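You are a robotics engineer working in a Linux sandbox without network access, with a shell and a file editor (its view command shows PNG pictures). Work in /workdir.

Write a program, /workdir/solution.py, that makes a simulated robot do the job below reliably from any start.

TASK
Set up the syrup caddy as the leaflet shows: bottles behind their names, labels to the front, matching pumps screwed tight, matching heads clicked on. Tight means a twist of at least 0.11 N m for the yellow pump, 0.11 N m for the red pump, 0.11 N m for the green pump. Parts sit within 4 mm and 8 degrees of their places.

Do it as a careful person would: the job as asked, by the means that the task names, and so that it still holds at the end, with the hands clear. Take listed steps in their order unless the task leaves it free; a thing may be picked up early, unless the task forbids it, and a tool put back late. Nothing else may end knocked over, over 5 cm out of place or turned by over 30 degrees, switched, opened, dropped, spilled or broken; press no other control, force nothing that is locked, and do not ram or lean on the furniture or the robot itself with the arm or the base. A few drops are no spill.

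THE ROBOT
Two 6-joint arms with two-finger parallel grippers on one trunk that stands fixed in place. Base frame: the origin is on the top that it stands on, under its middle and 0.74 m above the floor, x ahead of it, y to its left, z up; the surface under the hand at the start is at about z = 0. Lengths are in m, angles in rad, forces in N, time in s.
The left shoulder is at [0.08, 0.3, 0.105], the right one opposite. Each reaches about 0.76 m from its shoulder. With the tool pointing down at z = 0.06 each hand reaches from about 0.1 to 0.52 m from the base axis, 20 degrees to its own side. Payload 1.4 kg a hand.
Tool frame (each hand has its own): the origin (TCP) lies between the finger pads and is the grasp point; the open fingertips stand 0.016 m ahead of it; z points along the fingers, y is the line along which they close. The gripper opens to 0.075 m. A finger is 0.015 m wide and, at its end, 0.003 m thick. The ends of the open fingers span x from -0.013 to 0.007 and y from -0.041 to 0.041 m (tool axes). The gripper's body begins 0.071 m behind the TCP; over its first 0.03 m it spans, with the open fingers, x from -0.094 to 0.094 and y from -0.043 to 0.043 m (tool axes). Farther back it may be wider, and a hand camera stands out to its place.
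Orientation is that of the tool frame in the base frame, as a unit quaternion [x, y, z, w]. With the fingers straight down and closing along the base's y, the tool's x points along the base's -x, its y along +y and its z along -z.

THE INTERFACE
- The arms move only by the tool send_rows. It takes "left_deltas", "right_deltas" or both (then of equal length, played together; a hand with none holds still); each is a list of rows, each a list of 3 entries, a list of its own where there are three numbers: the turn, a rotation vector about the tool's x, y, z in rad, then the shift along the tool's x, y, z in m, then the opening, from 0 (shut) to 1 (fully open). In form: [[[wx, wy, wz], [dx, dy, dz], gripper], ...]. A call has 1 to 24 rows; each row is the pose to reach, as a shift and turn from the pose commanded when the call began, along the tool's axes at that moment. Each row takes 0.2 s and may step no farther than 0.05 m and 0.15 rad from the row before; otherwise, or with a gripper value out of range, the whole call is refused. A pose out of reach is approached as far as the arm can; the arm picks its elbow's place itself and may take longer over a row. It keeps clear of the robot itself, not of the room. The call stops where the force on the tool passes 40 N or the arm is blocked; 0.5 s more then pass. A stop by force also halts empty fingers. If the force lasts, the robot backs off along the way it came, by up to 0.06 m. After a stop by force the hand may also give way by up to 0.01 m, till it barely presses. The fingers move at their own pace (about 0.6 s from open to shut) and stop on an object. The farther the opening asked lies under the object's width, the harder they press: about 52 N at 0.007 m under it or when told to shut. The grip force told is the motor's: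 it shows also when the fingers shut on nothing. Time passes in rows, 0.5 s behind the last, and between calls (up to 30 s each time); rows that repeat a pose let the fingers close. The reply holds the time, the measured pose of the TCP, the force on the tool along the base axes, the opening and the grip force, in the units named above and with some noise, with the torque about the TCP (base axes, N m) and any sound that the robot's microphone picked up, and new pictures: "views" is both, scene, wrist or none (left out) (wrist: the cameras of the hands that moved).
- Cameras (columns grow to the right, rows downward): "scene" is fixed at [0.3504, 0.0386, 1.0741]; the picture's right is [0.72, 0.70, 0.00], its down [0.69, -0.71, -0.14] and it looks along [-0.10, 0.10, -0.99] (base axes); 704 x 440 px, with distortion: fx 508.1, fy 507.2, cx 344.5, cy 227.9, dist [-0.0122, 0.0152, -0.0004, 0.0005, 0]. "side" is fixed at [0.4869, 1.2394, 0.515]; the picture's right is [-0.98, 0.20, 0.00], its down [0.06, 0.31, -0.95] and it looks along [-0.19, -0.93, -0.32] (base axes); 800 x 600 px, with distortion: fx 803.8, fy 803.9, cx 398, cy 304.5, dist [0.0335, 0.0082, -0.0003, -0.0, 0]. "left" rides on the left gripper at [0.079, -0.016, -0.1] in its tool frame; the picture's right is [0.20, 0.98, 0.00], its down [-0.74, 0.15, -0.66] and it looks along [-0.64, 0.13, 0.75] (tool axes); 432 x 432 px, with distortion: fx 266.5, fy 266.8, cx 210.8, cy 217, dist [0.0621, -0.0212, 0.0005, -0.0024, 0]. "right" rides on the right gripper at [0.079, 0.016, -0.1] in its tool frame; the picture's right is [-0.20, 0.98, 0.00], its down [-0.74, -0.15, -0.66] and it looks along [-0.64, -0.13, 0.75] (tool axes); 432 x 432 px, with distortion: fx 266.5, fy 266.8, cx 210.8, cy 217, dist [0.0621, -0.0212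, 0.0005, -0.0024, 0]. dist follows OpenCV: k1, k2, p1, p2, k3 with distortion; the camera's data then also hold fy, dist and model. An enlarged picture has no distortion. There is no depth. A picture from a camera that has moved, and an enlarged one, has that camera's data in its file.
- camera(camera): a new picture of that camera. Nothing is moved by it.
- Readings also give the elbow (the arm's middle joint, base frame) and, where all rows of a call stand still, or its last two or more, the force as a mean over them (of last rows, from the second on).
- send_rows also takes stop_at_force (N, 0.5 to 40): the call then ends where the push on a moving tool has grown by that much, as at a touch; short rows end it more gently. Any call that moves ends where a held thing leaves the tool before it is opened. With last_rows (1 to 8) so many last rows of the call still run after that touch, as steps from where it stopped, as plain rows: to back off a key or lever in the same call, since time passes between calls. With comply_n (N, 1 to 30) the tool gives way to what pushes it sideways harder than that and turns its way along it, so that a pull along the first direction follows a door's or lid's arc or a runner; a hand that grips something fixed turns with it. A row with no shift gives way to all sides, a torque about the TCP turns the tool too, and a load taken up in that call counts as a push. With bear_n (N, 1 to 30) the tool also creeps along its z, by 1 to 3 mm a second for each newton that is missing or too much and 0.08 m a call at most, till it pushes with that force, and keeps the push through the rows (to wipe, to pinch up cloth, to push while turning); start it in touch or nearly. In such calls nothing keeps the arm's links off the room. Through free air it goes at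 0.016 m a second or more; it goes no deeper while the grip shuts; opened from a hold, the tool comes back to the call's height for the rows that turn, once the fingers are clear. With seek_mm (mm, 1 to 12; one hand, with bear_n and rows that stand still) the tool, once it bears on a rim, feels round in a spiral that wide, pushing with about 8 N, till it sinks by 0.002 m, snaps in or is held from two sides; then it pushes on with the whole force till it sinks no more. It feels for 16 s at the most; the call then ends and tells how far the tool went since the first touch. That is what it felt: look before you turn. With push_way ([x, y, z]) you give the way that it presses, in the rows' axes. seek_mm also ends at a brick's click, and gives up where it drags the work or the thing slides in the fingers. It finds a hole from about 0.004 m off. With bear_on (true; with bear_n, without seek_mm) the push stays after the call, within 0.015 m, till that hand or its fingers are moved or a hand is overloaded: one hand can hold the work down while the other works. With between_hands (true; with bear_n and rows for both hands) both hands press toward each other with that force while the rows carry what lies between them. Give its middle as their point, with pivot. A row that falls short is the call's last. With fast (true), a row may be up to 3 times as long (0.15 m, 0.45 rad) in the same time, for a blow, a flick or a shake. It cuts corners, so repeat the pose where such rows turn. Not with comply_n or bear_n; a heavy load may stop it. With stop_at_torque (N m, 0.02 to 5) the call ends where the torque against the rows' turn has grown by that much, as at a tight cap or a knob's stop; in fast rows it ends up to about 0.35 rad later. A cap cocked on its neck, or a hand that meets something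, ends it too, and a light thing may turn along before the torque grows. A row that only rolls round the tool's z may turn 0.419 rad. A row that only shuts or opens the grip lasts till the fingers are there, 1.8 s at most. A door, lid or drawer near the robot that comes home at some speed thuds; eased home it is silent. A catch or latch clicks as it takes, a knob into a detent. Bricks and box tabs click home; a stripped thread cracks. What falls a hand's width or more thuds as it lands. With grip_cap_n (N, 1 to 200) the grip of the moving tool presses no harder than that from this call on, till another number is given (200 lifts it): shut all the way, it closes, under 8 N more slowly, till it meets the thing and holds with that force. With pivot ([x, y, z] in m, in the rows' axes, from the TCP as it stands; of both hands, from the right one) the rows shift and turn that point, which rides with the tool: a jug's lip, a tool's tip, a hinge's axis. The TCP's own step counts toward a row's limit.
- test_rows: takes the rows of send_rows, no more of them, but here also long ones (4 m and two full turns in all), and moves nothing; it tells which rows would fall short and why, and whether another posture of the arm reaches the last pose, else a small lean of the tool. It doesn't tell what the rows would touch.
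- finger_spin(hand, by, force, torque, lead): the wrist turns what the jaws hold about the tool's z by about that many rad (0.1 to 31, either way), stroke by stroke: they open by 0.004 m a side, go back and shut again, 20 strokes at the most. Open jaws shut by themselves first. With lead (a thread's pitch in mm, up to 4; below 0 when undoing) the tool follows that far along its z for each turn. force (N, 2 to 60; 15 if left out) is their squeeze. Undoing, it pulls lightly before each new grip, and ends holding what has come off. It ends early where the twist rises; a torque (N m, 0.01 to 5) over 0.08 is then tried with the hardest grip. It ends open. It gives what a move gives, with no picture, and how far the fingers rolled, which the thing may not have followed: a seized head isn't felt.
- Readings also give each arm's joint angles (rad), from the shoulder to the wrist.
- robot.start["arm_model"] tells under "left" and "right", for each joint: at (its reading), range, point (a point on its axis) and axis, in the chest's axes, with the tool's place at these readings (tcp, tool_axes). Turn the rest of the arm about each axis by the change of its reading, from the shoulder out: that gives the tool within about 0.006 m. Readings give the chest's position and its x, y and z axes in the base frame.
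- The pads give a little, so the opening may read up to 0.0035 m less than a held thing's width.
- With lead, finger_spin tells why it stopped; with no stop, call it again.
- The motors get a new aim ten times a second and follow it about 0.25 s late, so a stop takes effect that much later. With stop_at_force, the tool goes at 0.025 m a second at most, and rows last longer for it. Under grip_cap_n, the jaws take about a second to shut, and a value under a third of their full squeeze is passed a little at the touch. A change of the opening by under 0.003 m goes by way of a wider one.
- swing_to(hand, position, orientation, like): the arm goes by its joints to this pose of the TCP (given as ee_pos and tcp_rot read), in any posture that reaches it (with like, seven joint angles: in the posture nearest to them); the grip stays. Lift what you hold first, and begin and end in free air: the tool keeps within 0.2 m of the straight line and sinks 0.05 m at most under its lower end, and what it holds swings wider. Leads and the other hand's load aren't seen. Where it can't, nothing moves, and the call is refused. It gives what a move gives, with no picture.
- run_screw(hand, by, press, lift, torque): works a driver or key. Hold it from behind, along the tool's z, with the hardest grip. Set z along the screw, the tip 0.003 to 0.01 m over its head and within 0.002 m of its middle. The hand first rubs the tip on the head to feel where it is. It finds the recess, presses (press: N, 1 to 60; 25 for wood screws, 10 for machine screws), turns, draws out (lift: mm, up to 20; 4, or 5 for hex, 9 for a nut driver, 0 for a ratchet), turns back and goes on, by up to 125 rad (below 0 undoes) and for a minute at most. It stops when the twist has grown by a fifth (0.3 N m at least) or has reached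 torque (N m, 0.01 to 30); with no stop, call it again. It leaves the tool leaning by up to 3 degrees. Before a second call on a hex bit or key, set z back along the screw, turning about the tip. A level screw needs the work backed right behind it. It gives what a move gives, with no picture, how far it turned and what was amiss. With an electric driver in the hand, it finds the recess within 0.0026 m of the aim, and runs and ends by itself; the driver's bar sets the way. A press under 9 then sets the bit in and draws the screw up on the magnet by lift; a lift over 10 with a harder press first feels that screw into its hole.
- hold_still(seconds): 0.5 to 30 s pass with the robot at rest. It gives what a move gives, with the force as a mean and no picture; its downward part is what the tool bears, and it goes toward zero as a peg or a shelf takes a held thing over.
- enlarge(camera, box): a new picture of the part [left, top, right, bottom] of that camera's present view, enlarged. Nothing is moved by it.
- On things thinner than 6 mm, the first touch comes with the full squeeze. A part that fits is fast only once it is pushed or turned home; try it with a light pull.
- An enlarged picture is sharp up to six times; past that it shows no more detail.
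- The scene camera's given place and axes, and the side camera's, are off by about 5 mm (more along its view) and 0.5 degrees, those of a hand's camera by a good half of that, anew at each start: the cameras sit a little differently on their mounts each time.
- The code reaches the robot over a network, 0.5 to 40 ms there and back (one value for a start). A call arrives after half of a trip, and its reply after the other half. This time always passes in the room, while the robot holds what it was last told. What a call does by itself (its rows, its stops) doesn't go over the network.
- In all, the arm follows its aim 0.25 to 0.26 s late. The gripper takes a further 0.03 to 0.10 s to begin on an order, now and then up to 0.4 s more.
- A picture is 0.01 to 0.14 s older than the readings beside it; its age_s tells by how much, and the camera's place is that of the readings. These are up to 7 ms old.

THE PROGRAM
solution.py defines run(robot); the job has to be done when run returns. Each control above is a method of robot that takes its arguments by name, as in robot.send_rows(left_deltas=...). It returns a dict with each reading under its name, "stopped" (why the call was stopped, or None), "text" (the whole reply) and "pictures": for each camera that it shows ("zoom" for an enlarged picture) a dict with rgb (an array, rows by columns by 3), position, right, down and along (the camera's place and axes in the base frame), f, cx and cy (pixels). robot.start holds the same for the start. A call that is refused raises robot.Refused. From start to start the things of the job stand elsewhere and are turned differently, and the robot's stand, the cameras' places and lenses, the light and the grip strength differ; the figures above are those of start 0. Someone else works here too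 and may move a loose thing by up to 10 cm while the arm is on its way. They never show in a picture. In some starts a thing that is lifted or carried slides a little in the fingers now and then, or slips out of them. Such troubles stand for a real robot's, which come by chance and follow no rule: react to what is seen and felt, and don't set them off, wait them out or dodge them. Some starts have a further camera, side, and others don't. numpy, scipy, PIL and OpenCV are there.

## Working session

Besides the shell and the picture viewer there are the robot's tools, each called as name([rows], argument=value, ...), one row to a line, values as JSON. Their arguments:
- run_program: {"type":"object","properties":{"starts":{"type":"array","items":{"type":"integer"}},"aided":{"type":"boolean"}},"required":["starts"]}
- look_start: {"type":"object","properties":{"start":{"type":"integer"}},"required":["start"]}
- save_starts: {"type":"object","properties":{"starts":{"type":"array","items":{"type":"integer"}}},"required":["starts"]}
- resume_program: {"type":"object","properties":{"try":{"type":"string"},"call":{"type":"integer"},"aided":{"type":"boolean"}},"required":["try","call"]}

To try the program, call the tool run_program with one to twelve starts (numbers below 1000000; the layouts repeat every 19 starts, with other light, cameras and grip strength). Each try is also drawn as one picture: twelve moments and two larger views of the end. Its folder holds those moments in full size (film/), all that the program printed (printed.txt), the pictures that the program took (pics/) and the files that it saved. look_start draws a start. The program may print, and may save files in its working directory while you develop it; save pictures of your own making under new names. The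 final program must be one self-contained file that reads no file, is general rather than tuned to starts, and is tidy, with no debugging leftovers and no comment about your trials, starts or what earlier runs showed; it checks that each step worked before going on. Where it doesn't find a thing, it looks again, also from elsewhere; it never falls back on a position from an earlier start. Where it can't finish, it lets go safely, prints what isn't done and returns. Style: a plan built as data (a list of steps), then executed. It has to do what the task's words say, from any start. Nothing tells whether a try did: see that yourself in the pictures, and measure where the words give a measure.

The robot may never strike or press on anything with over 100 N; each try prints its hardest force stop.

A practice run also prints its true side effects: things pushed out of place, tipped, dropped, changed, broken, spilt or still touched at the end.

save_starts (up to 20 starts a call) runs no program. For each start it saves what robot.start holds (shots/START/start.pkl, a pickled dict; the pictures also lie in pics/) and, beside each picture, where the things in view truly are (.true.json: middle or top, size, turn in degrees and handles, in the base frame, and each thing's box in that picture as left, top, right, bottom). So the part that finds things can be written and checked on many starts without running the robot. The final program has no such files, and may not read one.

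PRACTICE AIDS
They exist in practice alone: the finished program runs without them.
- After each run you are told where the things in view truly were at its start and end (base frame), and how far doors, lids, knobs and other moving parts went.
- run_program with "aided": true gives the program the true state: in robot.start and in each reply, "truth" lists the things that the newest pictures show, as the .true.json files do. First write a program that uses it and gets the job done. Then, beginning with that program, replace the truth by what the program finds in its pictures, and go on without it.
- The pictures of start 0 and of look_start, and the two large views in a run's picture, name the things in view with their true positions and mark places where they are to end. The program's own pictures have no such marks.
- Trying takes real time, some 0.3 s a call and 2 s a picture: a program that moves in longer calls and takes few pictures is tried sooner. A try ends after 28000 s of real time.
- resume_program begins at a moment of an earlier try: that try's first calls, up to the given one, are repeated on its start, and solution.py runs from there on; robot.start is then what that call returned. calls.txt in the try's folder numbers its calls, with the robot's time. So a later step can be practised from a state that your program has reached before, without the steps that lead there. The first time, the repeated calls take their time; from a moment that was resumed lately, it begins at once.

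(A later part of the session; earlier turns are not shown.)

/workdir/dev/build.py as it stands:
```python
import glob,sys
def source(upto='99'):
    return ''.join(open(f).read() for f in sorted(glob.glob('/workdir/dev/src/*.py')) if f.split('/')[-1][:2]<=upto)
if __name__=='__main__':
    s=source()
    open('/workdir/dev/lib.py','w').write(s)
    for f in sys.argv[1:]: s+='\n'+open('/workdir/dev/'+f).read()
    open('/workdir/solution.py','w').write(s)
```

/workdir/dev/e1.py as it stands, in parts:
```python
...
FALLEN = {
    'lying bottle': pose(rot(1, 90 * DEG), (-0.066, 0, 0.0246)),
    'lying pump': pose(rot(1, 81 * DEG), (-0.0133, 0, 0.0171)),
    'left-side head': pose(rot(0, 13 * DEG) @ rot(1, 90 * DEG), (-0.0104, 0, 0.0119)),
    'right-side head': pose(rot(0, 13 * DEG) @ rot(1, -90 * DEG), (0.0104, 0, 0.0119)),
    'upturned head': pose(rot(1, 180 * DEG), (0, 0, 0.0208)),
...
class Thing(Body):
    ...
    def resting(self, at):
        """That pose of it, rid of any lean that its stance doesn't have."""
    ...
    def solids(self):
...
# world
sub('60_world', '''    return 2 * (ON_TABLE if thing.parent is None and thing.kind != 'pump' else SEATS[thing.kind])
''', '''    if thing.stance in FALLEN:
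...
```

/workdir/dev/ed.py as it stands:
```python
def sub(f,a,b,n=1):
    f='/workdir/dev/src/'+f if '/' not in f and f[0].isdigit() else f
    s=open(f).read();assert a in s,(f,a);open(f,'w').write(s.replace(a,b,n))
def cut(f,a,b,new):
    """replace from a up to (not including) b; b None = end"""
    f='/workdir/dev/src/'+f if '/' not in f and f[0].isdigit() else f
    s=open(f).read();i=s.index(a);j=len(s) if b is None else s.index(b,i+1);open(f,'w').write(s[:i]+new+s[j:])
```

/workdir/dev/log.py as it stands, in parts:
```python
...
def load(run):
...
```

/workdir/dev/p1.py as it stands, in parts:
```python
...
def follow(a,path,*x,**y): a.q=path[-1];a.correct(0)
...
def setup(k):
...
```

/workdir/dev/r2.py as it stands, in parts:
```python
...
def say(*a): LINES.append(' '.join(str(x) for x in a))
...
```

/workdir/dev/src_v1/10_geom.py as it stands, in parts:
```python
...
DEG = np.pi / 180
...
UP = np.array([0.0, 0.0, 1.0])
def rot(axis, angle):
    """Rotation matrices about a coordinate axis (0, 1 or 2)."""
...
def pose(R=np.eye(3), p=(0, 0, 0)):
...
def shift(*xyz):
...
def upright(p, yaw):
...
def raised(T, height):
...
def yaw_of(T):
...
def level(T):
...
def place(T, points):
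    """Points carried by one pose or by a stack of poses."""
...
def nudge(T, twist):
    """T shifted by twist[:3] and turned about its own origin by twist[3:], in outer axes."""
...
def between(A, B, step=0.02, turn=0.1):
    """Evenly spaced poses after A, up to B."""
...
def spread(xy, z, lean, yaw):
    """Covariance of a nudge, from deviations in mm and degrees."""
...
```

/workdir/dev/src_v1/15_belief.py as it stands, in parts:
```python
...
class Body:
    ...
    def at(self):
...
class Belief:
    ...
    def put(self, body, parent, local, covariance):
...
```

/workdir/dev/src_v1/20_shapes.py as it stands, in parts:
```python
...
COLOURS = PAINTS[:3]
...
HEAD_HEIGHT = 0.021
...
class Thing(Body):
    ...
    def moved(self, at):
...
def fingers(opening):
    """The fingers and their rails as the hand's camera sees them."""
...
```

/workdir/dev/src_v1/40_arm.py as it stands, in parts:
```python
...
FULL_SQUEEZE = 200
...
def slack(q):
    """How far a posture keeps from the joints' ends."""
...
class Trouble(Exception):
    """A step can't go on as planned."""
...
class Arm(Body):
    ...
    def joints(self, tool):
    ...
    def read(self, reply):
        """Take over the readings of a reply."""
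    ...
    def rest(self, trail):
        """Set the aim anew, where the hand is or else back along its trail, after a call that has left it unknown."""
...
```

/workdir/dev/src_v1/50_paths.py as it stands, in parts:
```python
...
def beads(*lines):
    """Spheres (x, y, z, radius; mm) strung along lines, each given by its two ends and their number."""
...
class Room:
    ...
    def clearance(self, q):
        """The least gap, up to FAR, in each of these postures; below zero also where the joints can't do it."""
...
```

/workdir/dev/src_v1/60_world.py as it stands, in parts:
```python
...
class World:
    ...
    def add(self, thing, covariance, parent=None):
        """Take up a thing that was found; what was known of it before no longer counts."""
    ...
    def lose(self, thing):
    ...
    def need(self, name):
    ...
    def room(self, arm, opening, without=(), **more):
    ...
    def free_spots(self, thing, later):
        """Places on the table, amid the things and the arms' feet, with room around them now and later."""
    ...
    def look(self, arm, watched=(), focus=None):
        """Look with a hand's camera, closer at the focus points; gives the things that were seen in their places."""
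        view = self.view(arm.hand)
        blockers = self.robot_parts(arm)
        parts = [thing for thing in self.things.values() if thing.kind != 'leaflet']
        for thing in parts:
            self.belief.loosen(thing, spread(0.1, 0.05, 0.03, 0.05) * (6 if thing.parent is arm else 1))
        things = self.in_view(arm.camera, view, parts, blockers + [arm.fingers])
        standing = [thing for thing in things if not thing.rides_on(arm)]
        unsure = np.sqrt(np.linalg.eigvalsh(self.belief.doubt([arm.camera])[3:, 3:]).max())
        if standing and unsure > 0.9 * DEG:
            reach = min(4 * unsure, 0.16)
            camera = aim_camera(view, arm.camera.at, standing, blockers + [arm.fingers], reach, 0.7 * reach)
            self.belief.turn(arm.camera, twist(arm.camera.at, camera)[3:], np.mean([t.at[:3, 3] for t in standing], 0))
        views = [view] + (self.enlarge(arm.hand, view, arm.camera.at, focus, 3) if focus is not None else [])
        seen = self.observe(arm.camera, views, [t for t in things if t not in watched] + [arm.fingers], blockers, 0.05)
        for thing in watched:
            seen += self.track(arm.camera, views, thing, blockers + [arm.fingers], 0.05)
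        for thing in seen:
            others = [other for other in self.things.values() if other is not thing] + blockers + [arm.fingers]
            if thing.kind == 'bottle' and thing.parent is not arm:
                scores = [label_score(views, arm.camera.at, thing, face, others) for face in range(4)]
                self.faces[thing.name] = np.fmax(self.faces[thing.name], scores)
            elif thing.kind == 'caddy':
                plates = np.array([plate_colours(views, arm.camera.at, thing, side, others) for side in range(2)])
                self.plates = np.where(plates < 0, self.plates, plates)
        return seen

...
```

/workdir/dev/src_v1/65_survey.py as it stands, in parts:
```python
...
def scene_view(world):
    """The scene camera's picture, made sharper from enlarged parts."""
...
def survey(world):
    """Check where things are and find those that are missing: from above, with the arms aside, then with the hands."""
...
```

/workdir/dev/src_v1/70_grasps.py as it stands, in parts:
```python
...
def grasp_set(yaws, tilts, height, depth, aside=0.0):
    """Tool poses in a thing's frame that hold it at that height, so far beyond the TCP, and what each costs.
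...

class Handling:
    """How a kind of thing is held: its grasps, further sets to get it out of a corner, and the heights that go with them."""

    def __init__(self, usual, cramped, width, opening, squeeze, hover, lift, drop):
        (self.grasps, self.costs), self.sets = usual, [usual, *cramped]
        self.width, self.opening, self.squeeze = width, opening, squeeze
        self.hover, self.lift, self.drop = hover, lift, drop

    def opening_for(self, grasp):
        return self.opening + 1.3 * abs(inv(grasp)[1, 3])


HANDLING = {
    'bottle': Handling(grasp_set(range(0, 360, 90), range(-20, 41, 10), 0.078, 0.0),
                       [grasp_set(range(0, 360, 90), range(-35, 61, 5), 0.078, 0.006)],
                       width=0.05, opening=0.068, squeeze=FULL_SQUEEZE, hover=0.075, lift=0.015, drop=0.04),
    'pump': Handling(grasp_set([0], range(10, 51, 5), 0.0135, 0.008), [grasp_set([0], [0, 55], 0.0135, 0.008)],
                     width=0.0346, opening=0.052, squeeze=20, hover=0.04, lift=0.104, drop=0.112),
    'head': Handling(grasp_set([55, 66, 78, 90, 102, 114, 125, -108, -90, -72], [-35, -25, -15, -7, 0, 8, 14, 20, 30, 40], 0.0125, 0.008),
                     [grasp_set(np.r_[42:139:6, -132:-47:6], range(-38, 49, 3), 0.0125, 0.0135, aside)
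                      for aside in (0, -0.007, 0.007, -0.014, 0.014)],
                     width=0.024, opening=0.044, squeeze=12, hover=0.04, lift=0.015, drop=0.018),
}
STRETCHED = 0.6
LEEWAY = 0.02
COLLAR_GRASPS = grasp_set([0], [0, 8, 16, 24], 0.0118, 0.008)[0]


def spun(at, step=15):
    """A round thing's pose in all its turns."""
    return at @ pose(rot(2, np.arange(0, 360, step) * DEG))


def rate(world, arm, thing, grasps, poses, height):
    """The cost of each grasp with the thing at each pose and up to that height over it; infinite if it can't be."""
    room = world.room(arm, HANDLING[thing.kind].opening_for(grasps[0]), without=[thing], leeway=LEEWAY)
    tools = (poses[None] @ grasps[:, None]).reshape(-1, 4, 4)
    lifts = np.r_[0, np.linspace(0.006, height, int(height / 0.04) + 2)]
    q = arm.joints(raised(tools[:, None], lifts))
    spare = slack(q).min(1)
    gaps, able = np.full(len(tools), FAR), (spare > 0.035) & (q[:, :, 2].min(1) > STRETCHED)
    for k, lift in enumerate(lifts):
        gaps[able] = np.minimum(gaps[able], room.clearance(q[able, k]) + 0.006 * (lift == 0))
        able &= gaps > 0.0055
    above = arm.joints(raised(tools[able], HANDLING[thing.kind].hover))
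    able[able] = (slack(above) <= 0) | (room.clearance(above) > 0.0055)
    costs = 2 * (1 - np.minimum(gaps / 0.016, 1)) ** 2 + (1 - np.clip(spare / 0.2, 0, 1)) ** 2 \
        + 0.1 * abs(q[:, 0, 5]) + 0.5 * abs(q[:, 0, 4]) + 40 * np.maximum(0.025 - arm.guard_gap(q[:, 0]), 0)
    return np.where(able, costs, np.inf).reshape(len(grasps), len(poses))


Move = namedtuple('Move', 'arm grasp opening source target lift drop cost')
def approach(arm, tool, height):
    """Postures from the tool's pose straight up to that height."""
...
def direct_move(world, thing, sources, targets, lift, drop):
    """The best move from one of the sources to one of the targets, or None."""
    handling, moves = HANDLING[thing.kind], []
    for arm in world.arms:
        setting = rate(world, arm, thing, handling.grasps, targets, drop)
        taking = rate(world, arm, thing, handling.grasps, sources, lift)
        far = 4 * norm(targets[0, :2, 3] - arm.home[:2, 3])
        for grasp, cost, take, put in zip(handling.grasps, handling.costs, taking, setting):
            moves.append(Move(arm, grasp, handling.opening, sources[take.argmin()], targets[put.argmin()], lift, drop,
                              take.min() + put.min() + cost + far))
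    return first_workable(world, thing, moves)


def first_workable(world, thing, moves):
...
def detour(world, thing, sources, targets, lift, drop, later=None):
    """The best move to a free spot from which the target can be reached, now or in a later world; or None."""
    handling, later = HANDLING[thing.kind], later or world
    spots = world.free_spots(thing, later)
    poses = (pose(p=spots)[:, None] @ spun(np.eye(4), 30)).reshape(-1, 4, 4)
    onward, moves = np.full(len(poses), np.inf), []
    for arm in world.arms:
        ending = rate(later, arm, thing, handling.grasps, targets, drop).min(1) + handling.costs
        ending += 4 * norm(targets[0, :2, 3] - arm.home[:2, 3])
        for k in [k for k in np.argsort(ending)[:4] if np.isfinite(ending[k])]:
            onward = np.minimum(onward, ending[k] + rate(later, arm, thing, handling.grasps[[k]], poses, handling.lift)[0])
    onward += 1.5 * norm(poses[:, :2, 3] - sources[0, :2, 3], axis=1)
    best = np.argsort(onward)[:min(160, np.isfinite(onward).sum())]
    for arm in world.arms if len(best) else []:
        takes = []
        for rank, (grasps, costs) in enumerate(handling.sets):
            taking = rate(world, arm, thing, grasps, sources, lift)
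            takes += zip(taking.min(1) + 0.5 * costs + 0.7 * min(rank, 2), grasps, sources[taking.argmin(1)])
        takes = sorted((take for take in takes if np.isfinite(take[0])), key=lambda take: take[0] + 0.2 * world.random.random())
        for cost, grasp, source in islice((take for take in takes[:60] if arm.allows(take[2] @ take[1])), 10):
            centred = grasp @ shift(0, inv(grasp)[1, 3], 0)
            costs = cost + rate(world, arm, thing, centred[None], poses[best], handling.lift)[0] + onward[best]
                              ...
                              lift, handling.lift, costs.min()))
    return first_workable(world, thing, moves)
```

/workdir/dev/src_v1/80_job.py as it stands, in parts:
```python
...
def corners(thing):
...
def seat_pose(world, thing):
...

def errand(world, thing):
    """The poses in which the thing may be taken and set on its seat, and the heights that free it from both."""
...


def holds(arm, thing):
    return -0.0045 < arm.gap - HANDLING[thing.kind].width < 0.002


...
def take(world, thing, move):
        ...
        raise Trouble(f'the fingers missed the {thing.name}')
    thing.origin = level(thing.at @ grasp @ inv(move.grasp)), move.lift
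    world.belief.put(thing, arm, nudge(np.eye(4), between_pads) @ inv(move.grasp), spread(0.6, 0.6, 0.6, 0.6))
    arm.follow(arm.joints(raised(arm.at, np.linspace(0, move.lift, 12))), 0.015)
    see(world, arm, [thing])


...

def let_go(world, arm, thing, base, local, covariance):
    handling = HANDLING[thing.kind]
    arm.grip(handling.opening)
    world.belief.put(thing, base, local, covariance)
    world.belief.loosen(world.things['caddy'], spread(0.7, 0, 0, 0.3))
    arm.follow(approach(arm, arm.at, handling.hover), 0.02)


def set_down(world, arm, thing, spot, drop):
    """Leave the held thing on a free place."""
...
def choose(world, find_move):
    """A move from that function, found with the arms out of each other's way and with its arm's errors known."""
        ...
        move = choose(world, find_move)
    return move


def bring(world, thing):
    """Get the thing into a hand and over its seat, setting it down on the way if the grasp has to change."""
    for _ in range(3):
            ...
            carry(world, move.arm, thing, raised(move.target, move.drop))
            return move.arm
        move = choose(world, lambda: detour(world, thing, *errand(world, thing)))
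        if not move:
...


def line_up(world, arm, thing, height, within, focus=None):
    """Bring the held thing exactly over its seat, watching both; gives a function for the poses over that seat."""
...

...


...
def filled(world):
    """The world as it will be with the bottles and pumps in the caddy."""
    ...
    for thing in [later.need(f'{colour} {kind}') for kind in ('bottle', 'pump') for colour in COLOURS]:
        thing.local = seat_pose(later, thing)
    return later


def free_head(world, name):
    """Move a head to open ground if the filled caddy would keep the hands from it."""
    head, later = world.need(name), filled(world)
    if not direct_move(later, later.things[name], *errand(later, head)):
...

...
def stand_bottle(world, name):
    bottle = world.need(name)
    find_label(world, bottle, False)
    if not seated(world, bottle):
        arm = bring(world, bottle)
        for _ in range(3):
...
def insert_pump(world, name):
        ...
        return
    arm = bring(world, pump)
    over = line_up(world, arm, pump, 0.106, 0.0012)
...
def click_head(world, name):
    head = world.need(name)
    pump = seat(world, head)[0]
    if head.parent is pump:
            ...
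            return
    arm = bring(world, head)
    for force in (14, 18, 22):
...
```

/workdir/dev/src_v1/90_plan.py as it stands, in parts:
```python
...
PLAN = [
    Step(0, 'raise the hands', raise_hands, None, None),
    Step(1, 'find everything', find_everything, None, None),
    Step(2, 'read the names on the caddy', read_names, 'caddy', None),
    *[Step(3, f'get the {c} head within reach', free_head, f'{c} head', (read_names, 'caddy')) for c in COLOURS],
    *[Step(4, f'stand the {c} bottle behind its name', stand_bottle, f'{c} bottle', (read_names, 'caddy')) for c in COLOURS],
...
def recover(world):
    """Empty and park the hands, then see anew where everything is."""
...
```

```bash
cd /workdir/dev; sed -i "s|f='/workdir/dev/src/'+f if|f='/workdir/dev/src/'+f.replace('.py','')+'.py' if|" ed.py; python3 e1.py; cat > e2.py <<'E'
from ed import *
import re
for f in('70_grasps','80_job'):
    p='/workdir/dev/src/'+f+'.py';s=open(p).read();open(p,'w').write(s.replace('HANDLING[thing.kind]','HANDLING[thing.stance]'))
cut('70_grasps','class Handling:','    def opening_for','''def fallen_set(stance, yaws, height, depth):
    """Like grasp_set, for a fallen thing: yaws and height are those over the table."""
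    grasps, costs = grasp_set(yaws, range(-40, 46, 5), height, depth)
    return inv(FALLEN[stance]) @ grasps, 0.3 * costs


class Handling:
    """How a thing in some stance is held: its grasps, further sets to get it out of a corner, and the heights for them.

    tips are the turns (heading of a level axis and angle, in degrees) after which a fallen thing settles nearer upright.
    """

    def __init__(self, usual, cramped=(), *, width, opening, squeeze, hover=0.04, lift=0.03, drop=0.03, tips=()):
        (self.grasps, self.costs), self.sets = usual, [usual, *cramped]
        self.width, self.opening, self.squeeze = width, opening, squeeze
        self.hover, self.lift, self.drop = hover, lift, drop
        self.tips = [pose(rot(0, angle * DEG) @ rot(2, -heading * DEG)) for heading, angle in tips]

''')
cut('70_grasps',"    'pump': Handling(","STRETCHED",'''    'pump': Handling(grasp_set([0], range(10, 51, 5), 0.0135, 0.008),
                     width=0.0346, opening=0.052, squeeze=20, lift=0.104, drop=0.112),
    'head': Handling(grasp_set([55, 66, 78, 90, 102, 114, 125, -108, -90, -72], [-35, -25, -15, -7, 0, 8, 14, 20, 30, 40], 0.0125, 0.008),
                     [grasp_set(np.r_[24:157:6, -138:-41:6], range(-38, 49, 3), 0.0125, 0.0135, aside)
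                      for aside in (0, -0.007, 0.007, -0.014, 0.014)],
                     width=0.024, opening=0.044, squeeze=12, lift=0.015, drop=0.018),
    'lying bottle': Handling(fallen_set('lying bottle', [0, 180], 0.028, 0.004),
                             width=0.05, opening=0.068, squeeze=FULL_SQUEEZE, hover=0.075, tips=[(90, -90)]),
    'lying pump': Handling(fallen_set('lying pump', [0, 180], 0.019, 0.008),
                           width=0.0346, opening=0.052, squeeze=20, drop=0.112),
    'left-side head': Handling(fallen_set('left-side head', [90, -90], 0.018, 0.014),
                               width=0.021, opening=0.032, squeeze=12, tips=[(90, -57)]),
    'right-side head': Handling(fallen_set('right-side head', [90, -90], 0.018, 0.014),
                                width=0.021, opening=0.032, squeeze=12, tips=[(90, 57)]),
    'upturned head': Handling(fallen_set('upturned head', [55, 125, -55, -125], 0.014, 0.012),
                              width=0.024, opening=0.044, squeeze=12, tips=[(35, -65), (-35, -65)]),
}
''')
sub('70_grasps',"@ spun(np.eye(4), 30)).reshape(-1, 4, 4)","@ spun(np.eye(4), 30)).reshape(-1, 4, 4) @ thing.rest()")
sub('70_grasps',"takes[:60]","takes[:300]")
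sub('70_grasps',"for arm in world.arms if len(best) else []:","for arm in world.arms if len(best) and thing.stance != 'pump' else []:")
cut('80_job','def errand(','def holds','''def tipped_poses(world, thing):
    """A fallen thing's poses on free spots near it, tipped toward upright."""
    spots = world.free_spots(thing, world)
    spots = spots[np.argsort(norm(spots - thing.at[:3, 3], axis=1))[:48:2]]
    tipped = [tip @ thing.rest() for tip in HANDLING[thing.stance].tips]
    tipped = [raised(at, -corners(thing.moved(at))[:, 2].min() + thing.solids()[0].radius) for at in tipped]
    return (pose(p=spots)[:, None, None] @ spun(np.eye(4), 20)[:, None] @ tipped).reshape(-1, 4, 4)


def errand(world, thing):
    """The poses in which the thing may be taken and set where it goes next, and the heights that free it from both."""
    handling, source = HANDLING[thing.stance], thing.resting(thing.at)
    sources = spun(source) if thing.stance == 'pump' else source[None]
    if handling.tips:
        targets = tipped_poses(world, thing)
    else:
        targets = spun(seat_pose(world, thing)) if thing.kind == 'pump' else seat_pose(world, thing)[None]
    return sources, targets, handling.lift if thing.at[2, 3] < 0.004 or thing.kind == 'pump' else handling.drop, handling.drop


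''')
sub('80_job',"thing.origin = level(thing.at","thing.origin = thing.resting(thing.at")
sub('80_job','''    world.belief.put(thing, arm, nudge(np.eye(4), between_pads) @ inv(move.grasp), spread(0.6, 0.6, 0.6, 0.6))
''','''    own = np.kron(np.eye(2), move.grasp[:3, :3])
    world.belief.put(thing, arm, nudge(np.eye(4), between_pads) @ inv(move.grasp),
                     own.T @ spread(0.6, 0.6, 0.6, 10 if thing.kind == 'head' else 0.6) @ own)
''')
sub('80_job','''    arm.follow(approach(arm, arm.at, handling.hover), 0.02)


def set_down''','''    thing.stance = thing.stance if base is None else thing.kind
    if abs(arm.at[2, 1]) > 0.5:
        arm.follow(arm.joints(between(arm.at, arm.at @ shift(0, 0, -0.03), 0.004)), 0.005)
    arm.follow(approach(arm, arm.at, handling.hover), 0.02)


def set_down''')
sub('80_job','''def let_go(world, arm, thing, base, local, covariance):
''','''def let_go(world, arm, thing, base, local, covariance):
    """Open the hand and raise it; a finger that lies under the thing is drawn out first."""
''')
sub('80_job',"            return move.arm\n","            return move\n")
sub('80_job','Get the thing into a hand and over its seat,','Get the thing into a hand and over its target,')
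sub('80_job','def line_up(','''def set_upright(world, name):
    """The bottle or head of that name, turned back onto its base if it has fallen."""
    for _ in range(4):
        thing = world.need(name)
        if thing.stance not in FALLEN:
            return thing
        move = bring(world, thing)
        set_down(world, move.arm, thing, move.target, move.drop)
        world.lose(thing)
        survey(world)
    raise Trouble(f'the {name} does not stay upright')


def line_up(''')
sub('80_job',"arm = bring(world, bottle)","arm = bring(world, bottle).arm")
sub('80_job',"arm = bring(world, pump)","arm = bring(world, pump).arm")
sub('80_job',"arm = bring(world, head)","arm = bring(world, head).arm")
sub('80_job',"    head, later = world.need(name), filled(world)","    head, later = set_upright(world, name), filled(world)")
sub('80_job',"    bottle = world.need(name)\n    find_label","    bottle = set_upright(world, name)\n    find_label")
sub('80_job',"    head = world.need(name)\n    pump","    head = set_upright(world, name)\n    pump")
sub('80_job','''        thing.local = seat_pose(later, thing)''','''        thing.local = seat_pose(later, thing)''')
E
python3 e2.py; python3 build.py; cat > p13.py <<'E'
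from p1 import *
rs=np.random.default_rng(int(sys.argv[1]))
for st in FALLEN:
  out=[];t0=time.time()
  for k in rs.integers(0,19,6):
    W=setup(k);kind=st.split()[-1];t=W.things['red '+kind]
    if kind!='bottle':
        for c in COLOURS: b=W.things[c+' bottle'];b.local=seat_pose(W,b)
    sp=W.free_spots(t,W);mid=(t.at[:3,3]+W.things['caddy'].at[:3,3])/2;sp=sp[np.argsort(norm(sp-mid,axis=1))[:40]]
    t.stance=st;t.local=upright(sp[rs.integers(len(sp))],rs.uniform(0,7))@FALLEN[st]
    m=direct_move(W,t,*errand(W,t));s=''
    if m is None:
        m=detour(W,t,*errand(W,t));s='D'
        if m: t.local=m.target;m=direct_move(W,t,*errand(W,t))
    g=lambda T:np.arcsin(T[:3,2]@np.cross(T[:3,1],UP))/DEG
    out.append(s+('---' if m is None else '%s%.0f>%.0f/%.1f'%(m.arm.hand[0],g(m.source@m.grasp),g(m.target@m.grasp),m.cost)))
  print(st,out,round(time.time()-t0),flush=True)
E
python3 p13.py 0
```

```text
lying bottle ['Dl-25>65/0.9', 'Dl-40>50/1.1', 'l-25>65/1.8', 'Dl-40>50/1.0', 'Dl-25>65/1.0', 'l-25>65/1.2'] 26
lying pump ['l-20>61/1.7', 'l-5>-86/3.9', 'Dl-10>71/1.5', 'l0>81/1.6', 'Dl-5>76/1.6', 'l0>81/1.8'] 10
left-side head ['D---', 'D---', 'D---', 'D---', 'D---', 'D---'] 20
right-side head ['D---', 'D---', 'D---', 'D---', 'D---', 'D---'] 18
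upturned head ['r35>-30/2.3', 'r-20>45/1.5', 'r-25>40/2.9', 'l30>-35/2.4', 'Dl-20>45/2.7', 'l-20>45/1.0'] 71
```

```bash
cd /workdir/dev; cat > p14.py <<'E'
from p1 import *
W=setup(0);t=W.things['red head'];st='left-side head';t.stance=st;t.local=upright([.3,0.05,0],0)@FALLEN[st];h=HANDLING[st]
print([(n,(x.at[:2,3]*1e3).round()) for n,x in W.things.items()])
so,ta,l,d=errand(W,t);print(ta[0],len(ta))
for arm in W.arms:
    print(rate(W,arm,t,h.grasps,so,l)[:,0]);print(rate(W,arm,t,h.grasps,ta,d).min(1))
    T=ta@h.grasps[8];q=arm.joints(T);print(T[0]);print((W.room(arm,.032,without=[t]).clearance(q)*1e3).round()[:36],slack(q)[:36])
E
python3 p14.py
```

```text
[('yellow bottle', array([407., 279.])), ('red bottle', array([424.,  51.])), ('green bottle', array([497., 243.])), ('yellow pump', array([ 232., -161.])), ('yellow head', array([115.,   5.])), ('red pump', array([312., -66.])), ('red head', array([290.,  50.])), ('green pump', array([ 272., -113.])), ('green head', array([  37., -123.])), ('caddy', array([279., 110.])), ('stand', array([ 272., -113.])), ('leaflet', array([461., -68.]))]
[[ 0.22  0.97  0.    0.18]
 [-0.82  0.19 -0.54  0.19]
 [-0.53  0.12  0.84  0.01]
 [ 0.    0.    0.    1.  ]] 288
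[inf inf inf inf inf inf inf inf inf inf inf inf inf inf inf inf inf inf inf inf inf inf inf inf inf inf inf inf inf inf inf inf inf inf inf inf]
[inf inf inf inf inf inf inf inf inf inf inf inf inf inf inf inf inf inf inf inf inf inf inf inf inf inf inf inf inf inf inf inf inf inf inf inf]
[[-0.94 -0.   -0.34  0.18]
 [ 0.29  0.54 -0.79  0.2 ]
 [ 0.19 -0.84 -0.51  0.03]
 [ 0.    0.    0.    1.  ]]
[  -61.  -116.   -72. -1000. -1000. -1000.   -23.    -9.   -51.   -13. -1000. -1000. -1000. -1000. -1000. -1000.   -25.   -30.   -91.   -60. -1000. -1000. -1000. -1000.
   -33.   -17.   -70. -1000. -1000. -1000. -1000. -1000. -1000.   -28.   -25.   -19.] [ 0.43  0.43  0.18 -0.02 -0.21 -0.09  0.08  0.23  0.16  0.03 -0.07 -0.15 -0.19 -0.19 -0.15 -0.06  0.07  0.23  0.5   0.22 -0.03 -0.83 -0.36 -0.05  0.15  0.19  0.05 -0.07
 -0.16 -0.21 -0.22 -0.19 -0.11  0.02  0.19  0.4 ]
[inf inf inf inf inf inf inf inf inf inf inf inf inf inf inf inf inf inf inf inf inf inf inf inf inf inf inf inf inf inf inf inf inf inf inf inf]
[inf inf inf inf inf inf inf inf inf inf inf inf inf inf inf inf inf inf inf inf inf inf inf inf inf inf inf inf inf inf inf inf inf inf inf inf]
[[-0.94 -0.   -0.34  0.18]
 [ 0.29  0.54 -0.79  0.2 ]
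 [ 0.19 -0.84 -0.51  0.03]
 [ 0.    0.    0.    1.  ]]
[-1000. -1000. -1000. -1000. -1000. -1000.   -23.    -9.   -39.   -13.   -23. -1000. -1000. -1000. -1000. -1000. -1000. -1000. -1000. -1000. -1000. -1000. -1000. -1000.
   -33.   -27.   -61.   -40.   -11. -1000. -1000. -1000. -1000. -1000. -1000. -1000.] [-1.   -1.   -1.   -1.   -1.   -1.    0.43  0.59  0.79  0.47  0.19 -0.14 -0.63 -0.82 -0.23 -1.   -1.   -1.   -1.   -1.   -1.   -1.   -1.   -1.    0.37  0.54  0.76  0.52
  0.24 -0.09 -0.58 -0.86 -0.24 -1.   -1.   -1.  ]
```

```bash
cd /workdir/dev; cat > p14.py <<'E'
from p1 import *
W=setup(0);t=W.things['red head'];st='left-side head';t.stance=st;t.local=upright([.2,0.25,0],0)@FALLEN[st];h=HANDLING[st]
so,ta,l,d=errand(W,t);arm=W.arms[0];R=W.room(arm,.032);B=R.beads[6]
for k in (4,6,7,8,9,10,12,22,24,26,28):
    T=ta[0]@h.grasps[k];z=place(T,B[:,:3])[:,2]-B[:,3];i=z.argsort()[:3];print(k,T[2,:]*[1,1,1,1000],(z[i]*1e3).round(),(B[i]*1e3).round().tolist())
E
python3 p14.py
```

```text
4 [ 0.27 -0.84 -0.47 25.13] [-19. -13.  -6.] [[-80.0, 48.0, -71.0, 16.0], [-55.0, 48.0, -71.0, 16.0], [-30.0, 48.0, -71.0, 16.0]]
6 [ 0.23 -0.84 -0.49 25.43] [-14.  -8.  -3.] [[-80.0, 48.0, -71.0, 16.0], [-55.0, 48.0, -71.0, 16.0], [-30.0, 48.0, -71.0, 16.0]]
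7 [ 0.23  0.84 -0.49 25.43] [-14.  -8.  -3.] [[-80.0, -48.0, -71.0, 16.0], [-55.0, -48.0, -71.0, 16.0], [-30.0, -48.0, -71.0, 16.0]]
8 [ 0.19 -0.84 -0.51 25.69] [-9. -4.  0.] [[-80.0, 48.0, -71.0, 16.0], [-55.0, 48.0, -71.0, 16.0], [-30.0, 48.0, -71.0, 16.0]]
9 [ 0.19  0.84 -0.51 25.69] [-9. -4.  0.] [[-80.0, -48.0, -71.0, 16.0], [-55.0, -48.0, -71.0, 16.0], [-30.0, -48.0, -71.0, 16.0]]
10 [ 0.14 -0.84 -0.53 25.89] [-4. -1.  1.] [[-80.0, 48.0, -71.0, 16.0], [-55.0, 48.0, -71.0, 16.0], [-5.0, 18.0, 14.0, 2.0]]
12 [ 0.09 -0.84 -0.54 26.03] [0. 2. 3.] [[-80.0, 48.0, -71.0, 16.0], [-5.0, 18.0, 14.0, 2.0], [5.0, 18.0, 14.0, 2.0]]
22 [-0.14 -0.84 -0.53 25.89] [1. 3. 4.] [[5.0, 18.0, 14.0, 2.0], [-5.0, 18.0, 14.0, 2.0], [4.0, 18.0, 7.0, 2.0]]
24 [-0.19 -0.84 -0.51 25.69] [1. 3. 4.] [[5.0, 18.0, 14.0, 2.0], [-5.0, 18.0, 14.0, 2.0], [4.0, 18.0, 7.0, 2.0]]
26 [-0.23 -0.84 -0.49 25.43] [1. 3. 3.] [[5.0, 18.0, 14.0, 2.0], [-5.0, 18.0, 14.0, 2.0], [4.0, 18.0, 7.0, 2.0]]
28 [-0.27 -0.84 -0.47 25.13] [1. 3. 3.] [[5.0, 18.0, 14.0, 2.0], [4.0, 18.0, 7.0, 2.0], [-4.0, 48.0, -71.0, 16.0]]
```

```bash
cd /workdir/dev; cat > e3.py <<'E'
from ed import *
sub('70_grasps','def fallen_set(','''def off_middle(grasp):
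    """How far the held thing lies from midway between the fingers."""
    return (inv(grasp) @ shift(0, 0, HEAD_HEIGHT / 2))[1, 3]


def fallen_set(''')
sub('70_grasps',"abs(inv(grasp)[1, 3])","abs(off_middle(grasp))")
sub('70_grasps',"shift(0, inv(grasp)[1, 3], 0)","shift(0, off_middle(grasp), 0)")
sub('70_grasps',"    return inv(FALLEN[stance]) @ grasps, 0.3 * costs\n","    grasps = inv(FALLEN[stance]) @ grasps\n    return grasps, 0.3 * costs + np.arccos(-grasps[:, 2, 2])\n")
E
python3 e3.py; python3 build.py; python3 p13.py 0 & python3 p13.py 1; wait
```

```text
lying bottle ['D---', 'l45>-45/4.9', 'Dl-40>50/2.3', 'Dr-40>50/2.3', 'r-35>55/3.9', 'r35>-55/4.4'] 31
lying bottle ['Dl-40>50/1.9', 'Dl-40>50/1.9', 'l-25>65/2.9', 'Dl-40>50/1.9', 'Dl-40>50/2.0', 'l-30>60/2.3'] 42
lying pump ['r-15>66/3.7', 'l-35>46/2.5', 'D---', 'Dl-25>56/2.6', 'l20>-61/3.7', 'Dl-30>51/2.6'] 13
lying pump ['l-30>51/2.6', 'l-5>-86/5.4', 'Dl-35>46/2.5', 'l0>81/3.1', 'Dl-30>51/2.6', 'l0>81/3.2'] 13
left-side head ['l20>11/5.1', 'l15>8/4.3', 'r-0>0/3.4', 'l-5>-3/4.7', 'r5>3/3.9', 'r20>11/4.6'] 25
right-side head ['r-10>-5/4.2', 'r0>0/3.4', 'l-10>-5/3.8', 'l-0>-0/4.5', 'r-5>-3/3.9', 'l-5>-3/4.4'] 23
left-side head ['r5>3/3.8', 'r10>5/5.4', 'l-0>0/3.1', 'Dl0>0/4.5', 'D---', 'r-5>-3/3.4'] 51
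right-side head ['l-5>-3/4.3', 'r-0>-0/3.5', 'r5>3/4.9', 'r15>8/5.2', 'r-0>-0/3.5', 'r0>0/3.5'] 32
upturned head ['r35>-30/4.8', 'r-30>35/4.3', 'r-25>40/5.6', 'l30>-35/5.0', 'Dl40>-25/5.2', 'l-30>35/3.7'] 130
upturned head ['Dr-35>30/3.8', 'Dr45>-20/4.2', 'Dl45>-20/4.0', 'l-25>40/3.9', 'r45>-20/4.6', 'r-20>45/4.8'] 198
```

```bash
cd /workdir/dev; cat > e4.py <<'E'
from ed import *
cut('70_grasps',"        setting = rate(world, arm, thing, handling.grasps, targets, drop)","    return first_workable(world, thing, moves)",'''        far = 4 * norm(targets[0, :2, 3] - arm.home[:2, 3])
        for grasp, cost, take in zip(handling.grasps, handling.costs, rate(world, arm, thing, handling.grasps, sources, lift)):
            if np.isfinite(take.min()):
                put = rate(world, arm, thing, grasp[None], targets, drop)[0]
                moves.append(Move(arm, grasp, handling.opening, sources[take.argmin()], targets[put.argmin()], lift, drop,
                                  take.min() + put.min() + cost + far))
''')
sub('60_world','''                self.faces[thing.name] = np.fmax''','''                say('   label', thing.name, thing.stance, np.round(scores, 2), round(yaw_of(thing.at) / DEG))
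                self.faces[thing.name] = np.fmax''')
sub('60_world',"if thing.kind == 'bottle' and thing.parent is not arm:","if thing.stance == 'bottle' and thing.parent is not arm:")
E
python3 e4.py; cat > r6.py <<'E'
_execute=execute
def topple(W,name,stance,rests,lift):
    t=W.need(name);src=spun(t.resting(t.at),90 if t.kind=='bottle' else 15) if t.kind!='head' else t.resting(t.at)[None];t.stance=stance
    def fm():
        sp=W.free_spots(t,W);sp=sp[np.argsort(norm(sp-[.25,0,0],axis=1))[:60]];sp=sp[W.random.permutation(len(sp))[:8]]
        rs=[raised(at,-corners(t.moved(at))[:,2].min()+t.solids()[0].radius+.006) for at in rests]
        return direct_move(W,t,src,(pose(p=sp)[:,None,None]@spun(np.eye(4),30)[:,None]@rs).reshape(-1,4,4),lift,.05)
    m=choose(W,fm)
    if not m: say('NO TOPPLE',name);t.stance=t.kind;return
    take(W,t,m);set_down(W,m.arm,t,m.target,m.drop);say('TOPPLED',name,m.target[:3,3],len(W.robot.L));W.lose(t);survey(W)
def execute(W):
    for s in PLAN[:3]: s.act(W,s.name);W.done.add((s.act,s.name))
    for a in [('green bottle','lying bottle',[FALLEN['lying bottle']],.03),('red pump','lying pump',[FALLEN['lying pump']],.104),
      ('yellow head','head',[pose(rot(0,-68*DEG)@rot(2,s*24*DEG)) for s in(1,-1)],.02),('red head','head',[pose(rot(0,-68*DEG)@rot(2,s*24*DEG)) for s in(1,-1)],.02),
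      ('red head',None,[pose(rot(1,s*147*DEG)) for s in(1,-1)],.03)]:
        try: topple(W,a[0],a[1] or W.need(a[0]).stance,*a[2:])
        except Trouble as e: say('TOPPLE TROUBLE',e);recover(W)
    say('SCENARIO READY',len(W.robot.L));scene_view(W)
    if FULL: _execute(W)
FULL=False
E
python3 build.py log.py harness.py r2.py r6.py
```

```text
(no output)
```

run_program(starts=[38], aided=true)

```text
start 38: the program ran to its end; ended at 244 s after 135 calls; force stops 0; side effects: none; picture: runs/027_start38/film.png
truly, at the start (base frame, m): small vanilla bottle middle [0.407, 0.279, 0.062], turned 78.0 degrees; small cherry bottle middle [0.424, 0.051, 0.062], turned -137.0 degrees; small mint bottle middle [0.497, 0.243, 0.062], turned -151.0 degrees; yellow pump middle [0.232, -0.161, 0.089], turned -130.0 degrees; yellow pump head middle [0.109, 0.015, 0.011], turned -149.0 degrees; red pump middle [0.312, -0.066, 0.089], turned -130.0 degrees; red pump head middle [0.156, -0.101, 0.011], turned -93.0 degrees; green pump middle [0.272, -0.113, 0.089], turned -130.0 degrees; green pump head middle [0.027, -0.116, 0.011], turned -126.0 degrees; syrup caddy middle [0.279, 0.11, 0.018], turned -135.0 degrees; pump stand middle [0.272, -0.113, 0.056], turned -130.0 degrees; syrup leaflet middle [0.524, -0.146, 0.133], turned -141.0 degrees
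truly, at the end (base frame, m): small vanilla bottle middle [0.407, 0.279, 0.062], turned 78.0 degrees; small cherry bottle middle [0.424, 0.051, 0.062], turned -137.0 degrees; small mint bottle middle [0.497, 0.243, 0.062], turned -151.0 degrees; yellow pump middle [0.232, -0.161, 0.089], turned -130.0 degrees; yellow pump head middle [0.109, 0.015, 0.011], turned -149.0 degrees; red pump middle [0.17, 0.199, 0.015], turned -149.0 degrees; red pump head middle [0.274, 0.296, 0.011], turned -58.0 degrees; green pump middle [0.272, -0.113, 0.089], turned -130.0 degrees; green pump head middle [0.027, -0.116, 0.011], turned -126.0 degrees; pump stand middle [0.272, -0.113, 0.056], turned -130.0 degrees
```

```bash
cd /workdir/runs/027_start38; cat printed.txt | tail; grep -v label say.txt | cut -c1-260 | tail -42; ls pics | tail -12
```

```text
 search leaflet [('leaflet', np.float64(0.93), None, array([469., -79., 0]))]
 search leaflet [('leaflet', np.float64(0.6), None, array([457., -64., 0]))]
 search caddy [('caddy', np.float64(0.85), None, array([268., 121., 0]))]
 search stand [('stand', np.float64(0.87), None, array([263., -106., -0]))]
 search green bottle [('bottle', np.float64(0.74), None, array([487., 253., -0]))]
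 search red bottle [('bottle', np.float64(0.69), None, array([415., 59., -0]))]
 search yellow bottle [('bottle', np.float64(0.85), None, array([398., 288., -0]))]
 search green pump [('pump', np.float64(0.9), 'stand', array([264., -107., 111]))]
 search red pump [('pump', np.float64(0.91), 'stand', array([304., -59., 112]))]
 search yellow pump [('pump', np.float64(0.95), 'stand', array([224., -153., 115]))]
 search green head [('head', np.float64(1.0), None, array([27., -117., -0]))]
 search red head [('head', np.float64(1.0), None, array([158., -95., -0]))]
 search yellow head [('head', np.float64(0.7), None, array([105., 11., -1]))]
 fingers 0.98 {'fingers': np.float64(0.9861111111111112)}
 #19 [-9.3 3.3 -1.6] c75 s84 gb27 rb90 yb59 rp92 f99 | 
 #23 [-0.7 0.7 -0.5] c94 gb79 rb50 yb87 f88 | 
 #26 [0.5 -0.2 -1.1] c94 s80 rb67 yb50 gp90 rp91 yp93 gh75 rh90 yh95 f99 | 
NO TOPPLE green bottle
 #33 [0.2 0.4 -7 ] s42 gp15 yp32 f96 | rp[0.46 0.90 0.90 0.90] d[-0.4 0.2 0.3 0.9 -0.3 1.3] e[-8.8 4.1 -0.8 -177.8]
 #36 [0.3 0.1 0.2] s84 gp88 yp82 f99 | rp[0.93 0.93 0.93 0.93] d[0.7 0.1 0.6 0.1 0.1 0.1] e[-8.1 4.4 -0.2 -177.8]
 #43 [-0.1 -0 0.1] f99 | rp[0.84 0.88 0.86 0.86] d[-0.7 -0 -0.3 0.1 -0.4 -0.2] e[-6.6 2.8 1.2 77.2]
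 #46 [2.2 -2.1 0.8] c79 yh100 f73 | rp[0.81 0.81 0.86 0.86] d[-0 -0.1 -0.1 0 -0.2 -0 ] e[2 -15.4 -16.3 72.1]
TOPPLED red pump [0.17 0.18 0.02] 51
 search leaflet [('leaflet', np.float64(0.03), None, array([473., -69., -0]))]
 search red pump [('lying pump', np.float64(0.67), None, array([173., 183., 17]))]
NO TOPPLE yellow head
 #68 [0.2 0.5 -3 ] s91 yp97 yh94 f97 | rh[0.95 0.95 0.96 0.95] d[0.6 -0.4 0.1 -0.1 -0.1 0.4] e[-8.4 2.5 -0.2 1.2]
 #71 [0.3 -0 -0.2] s82 yp91 yh97 f99 | rh[0.98 0.98] d[0.1 -0 0.1 0 -0 0.1] e[-8.3 2.5 -0.2 1.2]
 #76 [-0.7 -0 -0.5] s88 yp91 yh89 f78 | rh[0.84 0.89 0.89 0.91] d[-0.1 0.4 -0.2 0 0 0 ] e[-7.9 2.9 -1.2 0.7]
 #80 [0.9 -0.3 0.1] c74 s77 rb97 yb94 gp72 yp66 rp92 f68 | rh[0.67 0.80 0.84 0.80] d[1.5 -0.5 -2.6 0.3 -0.1 0.7] e[-5.4 -9.1 -0.9 11.9]
TOPPLED red head [0.25 0.28 0.02] 86
 search leaflet []
 search red head [('head', np.float64(0.87), None, array([227., 310., 0])), ('left-side head', np.float64(0.55), None, array([238., 310., 12])), ('right-side head', np.float64(0.44), None, array([216., 306., 12])), ('upturned head', np.float64(0.98), None, arr
 #99 [0.5 0.3 -1.7] c82 rp51 f99 | rh[0.97 0.94 0.94 0.92] d[-2.4 -0.6 0.4 0.2 1.2 -0.9] e[-11.1 -18.6 21.4 2.6]
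 #102 [0.5 -0 -0.5] rp63 f90 | rh[0.94 0.96 0.97] d[0.2 0.1 0.3 -0.2 -0.2 0.4] e[-10.9 -18.5 21.7 2.4]
 #107 [0.1 0.3 -0.3] c58 rp45 f74 | rh[0.82 0.92 0.92 0.82] d[0.3 -0 -2.4 1.1 -0.1 -0.3] e[-10.8 -17.2 24.1 -0.5]
 #110 [1.1 0.5 0.1] c74 rb46 rp72 f79 | rh[0.97 1.00 0.99 0.99] d[-0.2 0.1 0.3 0.3 -0.2 0.2] e[-34.9 -0.8 22.3 -51.1]
TOPPLED red head [0.25 0.31 0.03] 115
 search leaflet [('leaflet', np.float64(0.56), None, array([453., -64., 0]))]
 search red head [('head', np.float64(0.95), None, array([255., 296., 0])), ('left-side head', np.float64(0.51), None, array([258., 285., 12])), ('right-side head', np.float64(0.54), None, array([246., 303., 11])), ('upturned head', np.float64(0.98), None, arr
SCENARIO READY 126
151_zoom.json
151_zoom.png
152_zoom.json
152_zoom.png
153_zoom.json
153_zoom.png
154_zoom.json
154_zoom.png
155_zoom.json
155_zoom.png
156_scene.json
156_scene.png
```

View /workdir/runs/027_start38/film.png

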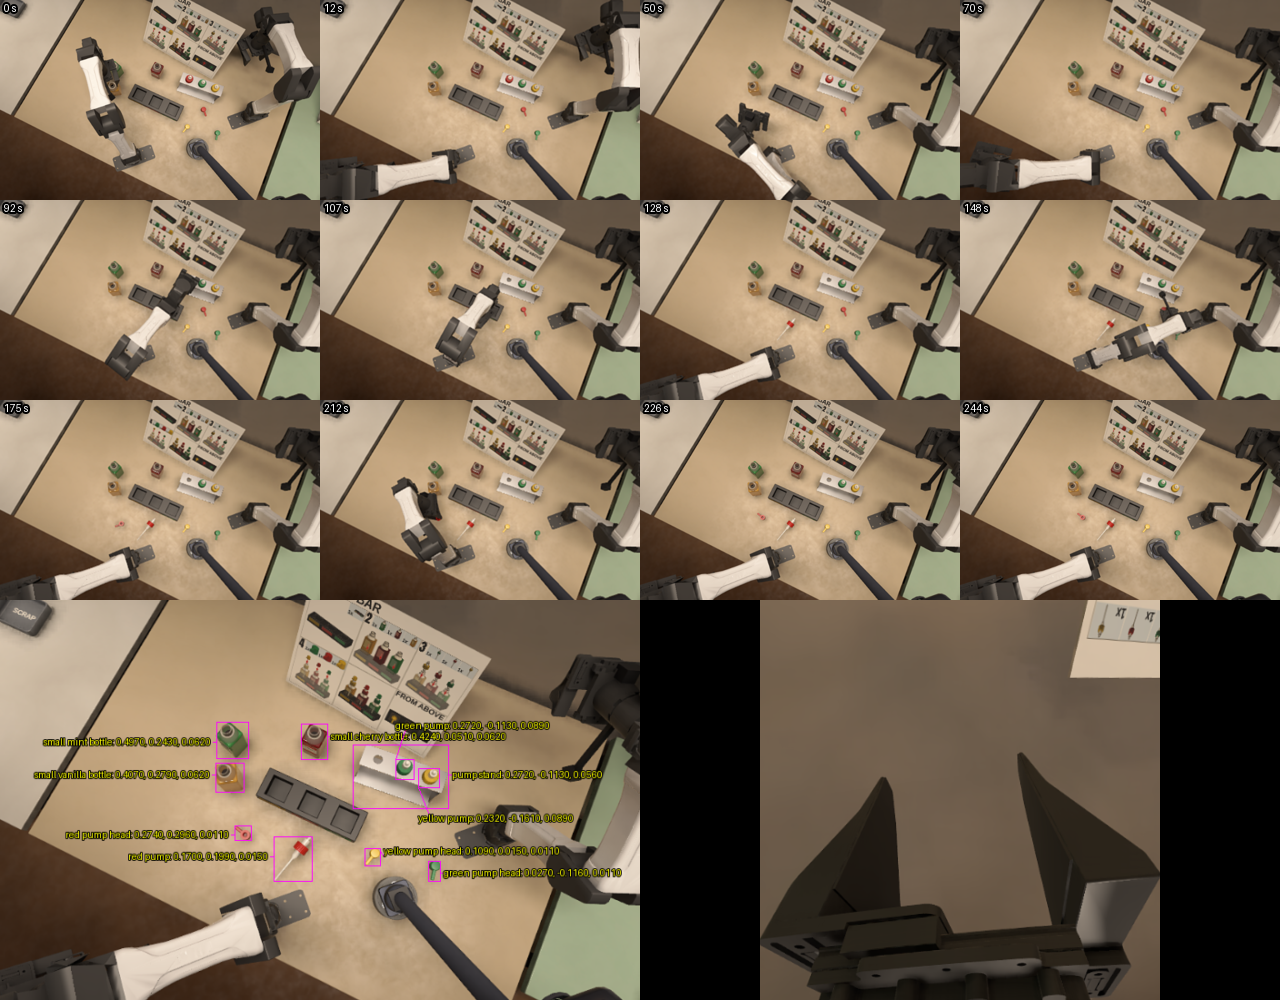

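```bash
cd /workdir/dev; cat > v1.py <<'E'
import sys;sys.path.insert(0,'/workdir/dev')
from log import load
import cv2,numpy as np
L=load(sys.argv[1]);ims=[]
for k in map(int,sys.argv[2:]):
    p=list(L[k][2]['pictures'].values())
    if p: im=p[0]['rgb'];ims.append(cv2.resize(im,(int(im.shape[1]*400/im.shape[0]),400)))
cv2.imwrite('/workdir/m.png',np.hstack(ims)[...,::-1])
E
python3 - <<'E'
import sys;sys.path.insert(0,'/workdir/dev')
from log import load
L=load('027')
for k in(43,46,80,99,102,110,125):
    print(k,L[k][0],[(t['name'],t['centre'],t['yaw'],t.get('tilt')) for t in L[k-1][2].get('truth',[])+L[k][2].get('truth',[]) if 'red pump' in t['name']][:2])
print(L[-1][2]['truth'][3:8])
E
python3 v1.py 027 46 80 102 110
```

```text
43 enlarge [('red pump', [0.311, -0.065, 0.191], -130.0, 0), ('red pump head', [0.156, -0.101, 0.011], -93.0, 0)]
46 enlarge [('red pump', [0.169, 0.192, 0.068], -148.0, 79), ('red pump head', [0.156, -0.101, 0.011], -93.0, 0)]
80 enlarge [('red pump', [0.17, 0.199, 0.015], -149.0, 87), ('red pump head', [0.256, 0.277, 0.081], 38.0, 68)]
99 enlarge [('red pump', [0.17, 0.199, 0.015], -149.0, 87), ('red pump head', [0.236, 0.316, 0.011], 3.0, 180)]
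102 enlarge [('red pump', [0.17, 0.199, 0.015], -149.0, 87), ('red pump head', [0.236, 0.316, 0.011], 3.0, 180)]
110 enlarge [('red pump', [0.17, 0.199, 0.015], -149.0, 87), ('red pump head', [0.269, 0.305, 0.069], -61.0, 147)]
125 enlarge [('red pump', [0.17, 0.199, 0.015], -149.0, 87), ('red pump head', [0.274, 0.296, 0.011], -58.0, 180)]
[{'name': 'yellow pump', 'centre': [0.232, -0.161, 0.089], 'size': [0.035, 0.035, 0.138], 'yaw': -130.0, 'tilt': 0, 'foot_top_z': [0.02, 0.158]}, {'name': 'yellow pump head', 'centre': [0.109, 0.015, 0.011], 'size': [0.024, 0.048, 0.021], 'yaw': -149.0, 'tilt': 0, 'foot_top_z': [0.0, 0.021]}, {'name': 'red pump', 'centre': [0.17, 0.199, 0.015], 'size': [0.035, 0.035, 0.138], 'yaw': -149.0, 'tilt': 87, 'foot_top_z': [-0.006, 0.037]}, {'name': 'red pump head', 'centre': [0.274, 0.296, 0.011], 'size': [0.024, 0.048, 0.021], 'yaw': -58.0, 'tilt': 180, 'foot_top_z': [0.0, 0.021]}, {'name': 'green pump', 'centre': [0.272, -0.113, 0.089], 'size': [0.035, 0.035, 0.138], 'yaw': -130.0, 'tilt': 0, 'foot_top_z': [0.02, 0.158]}]
```

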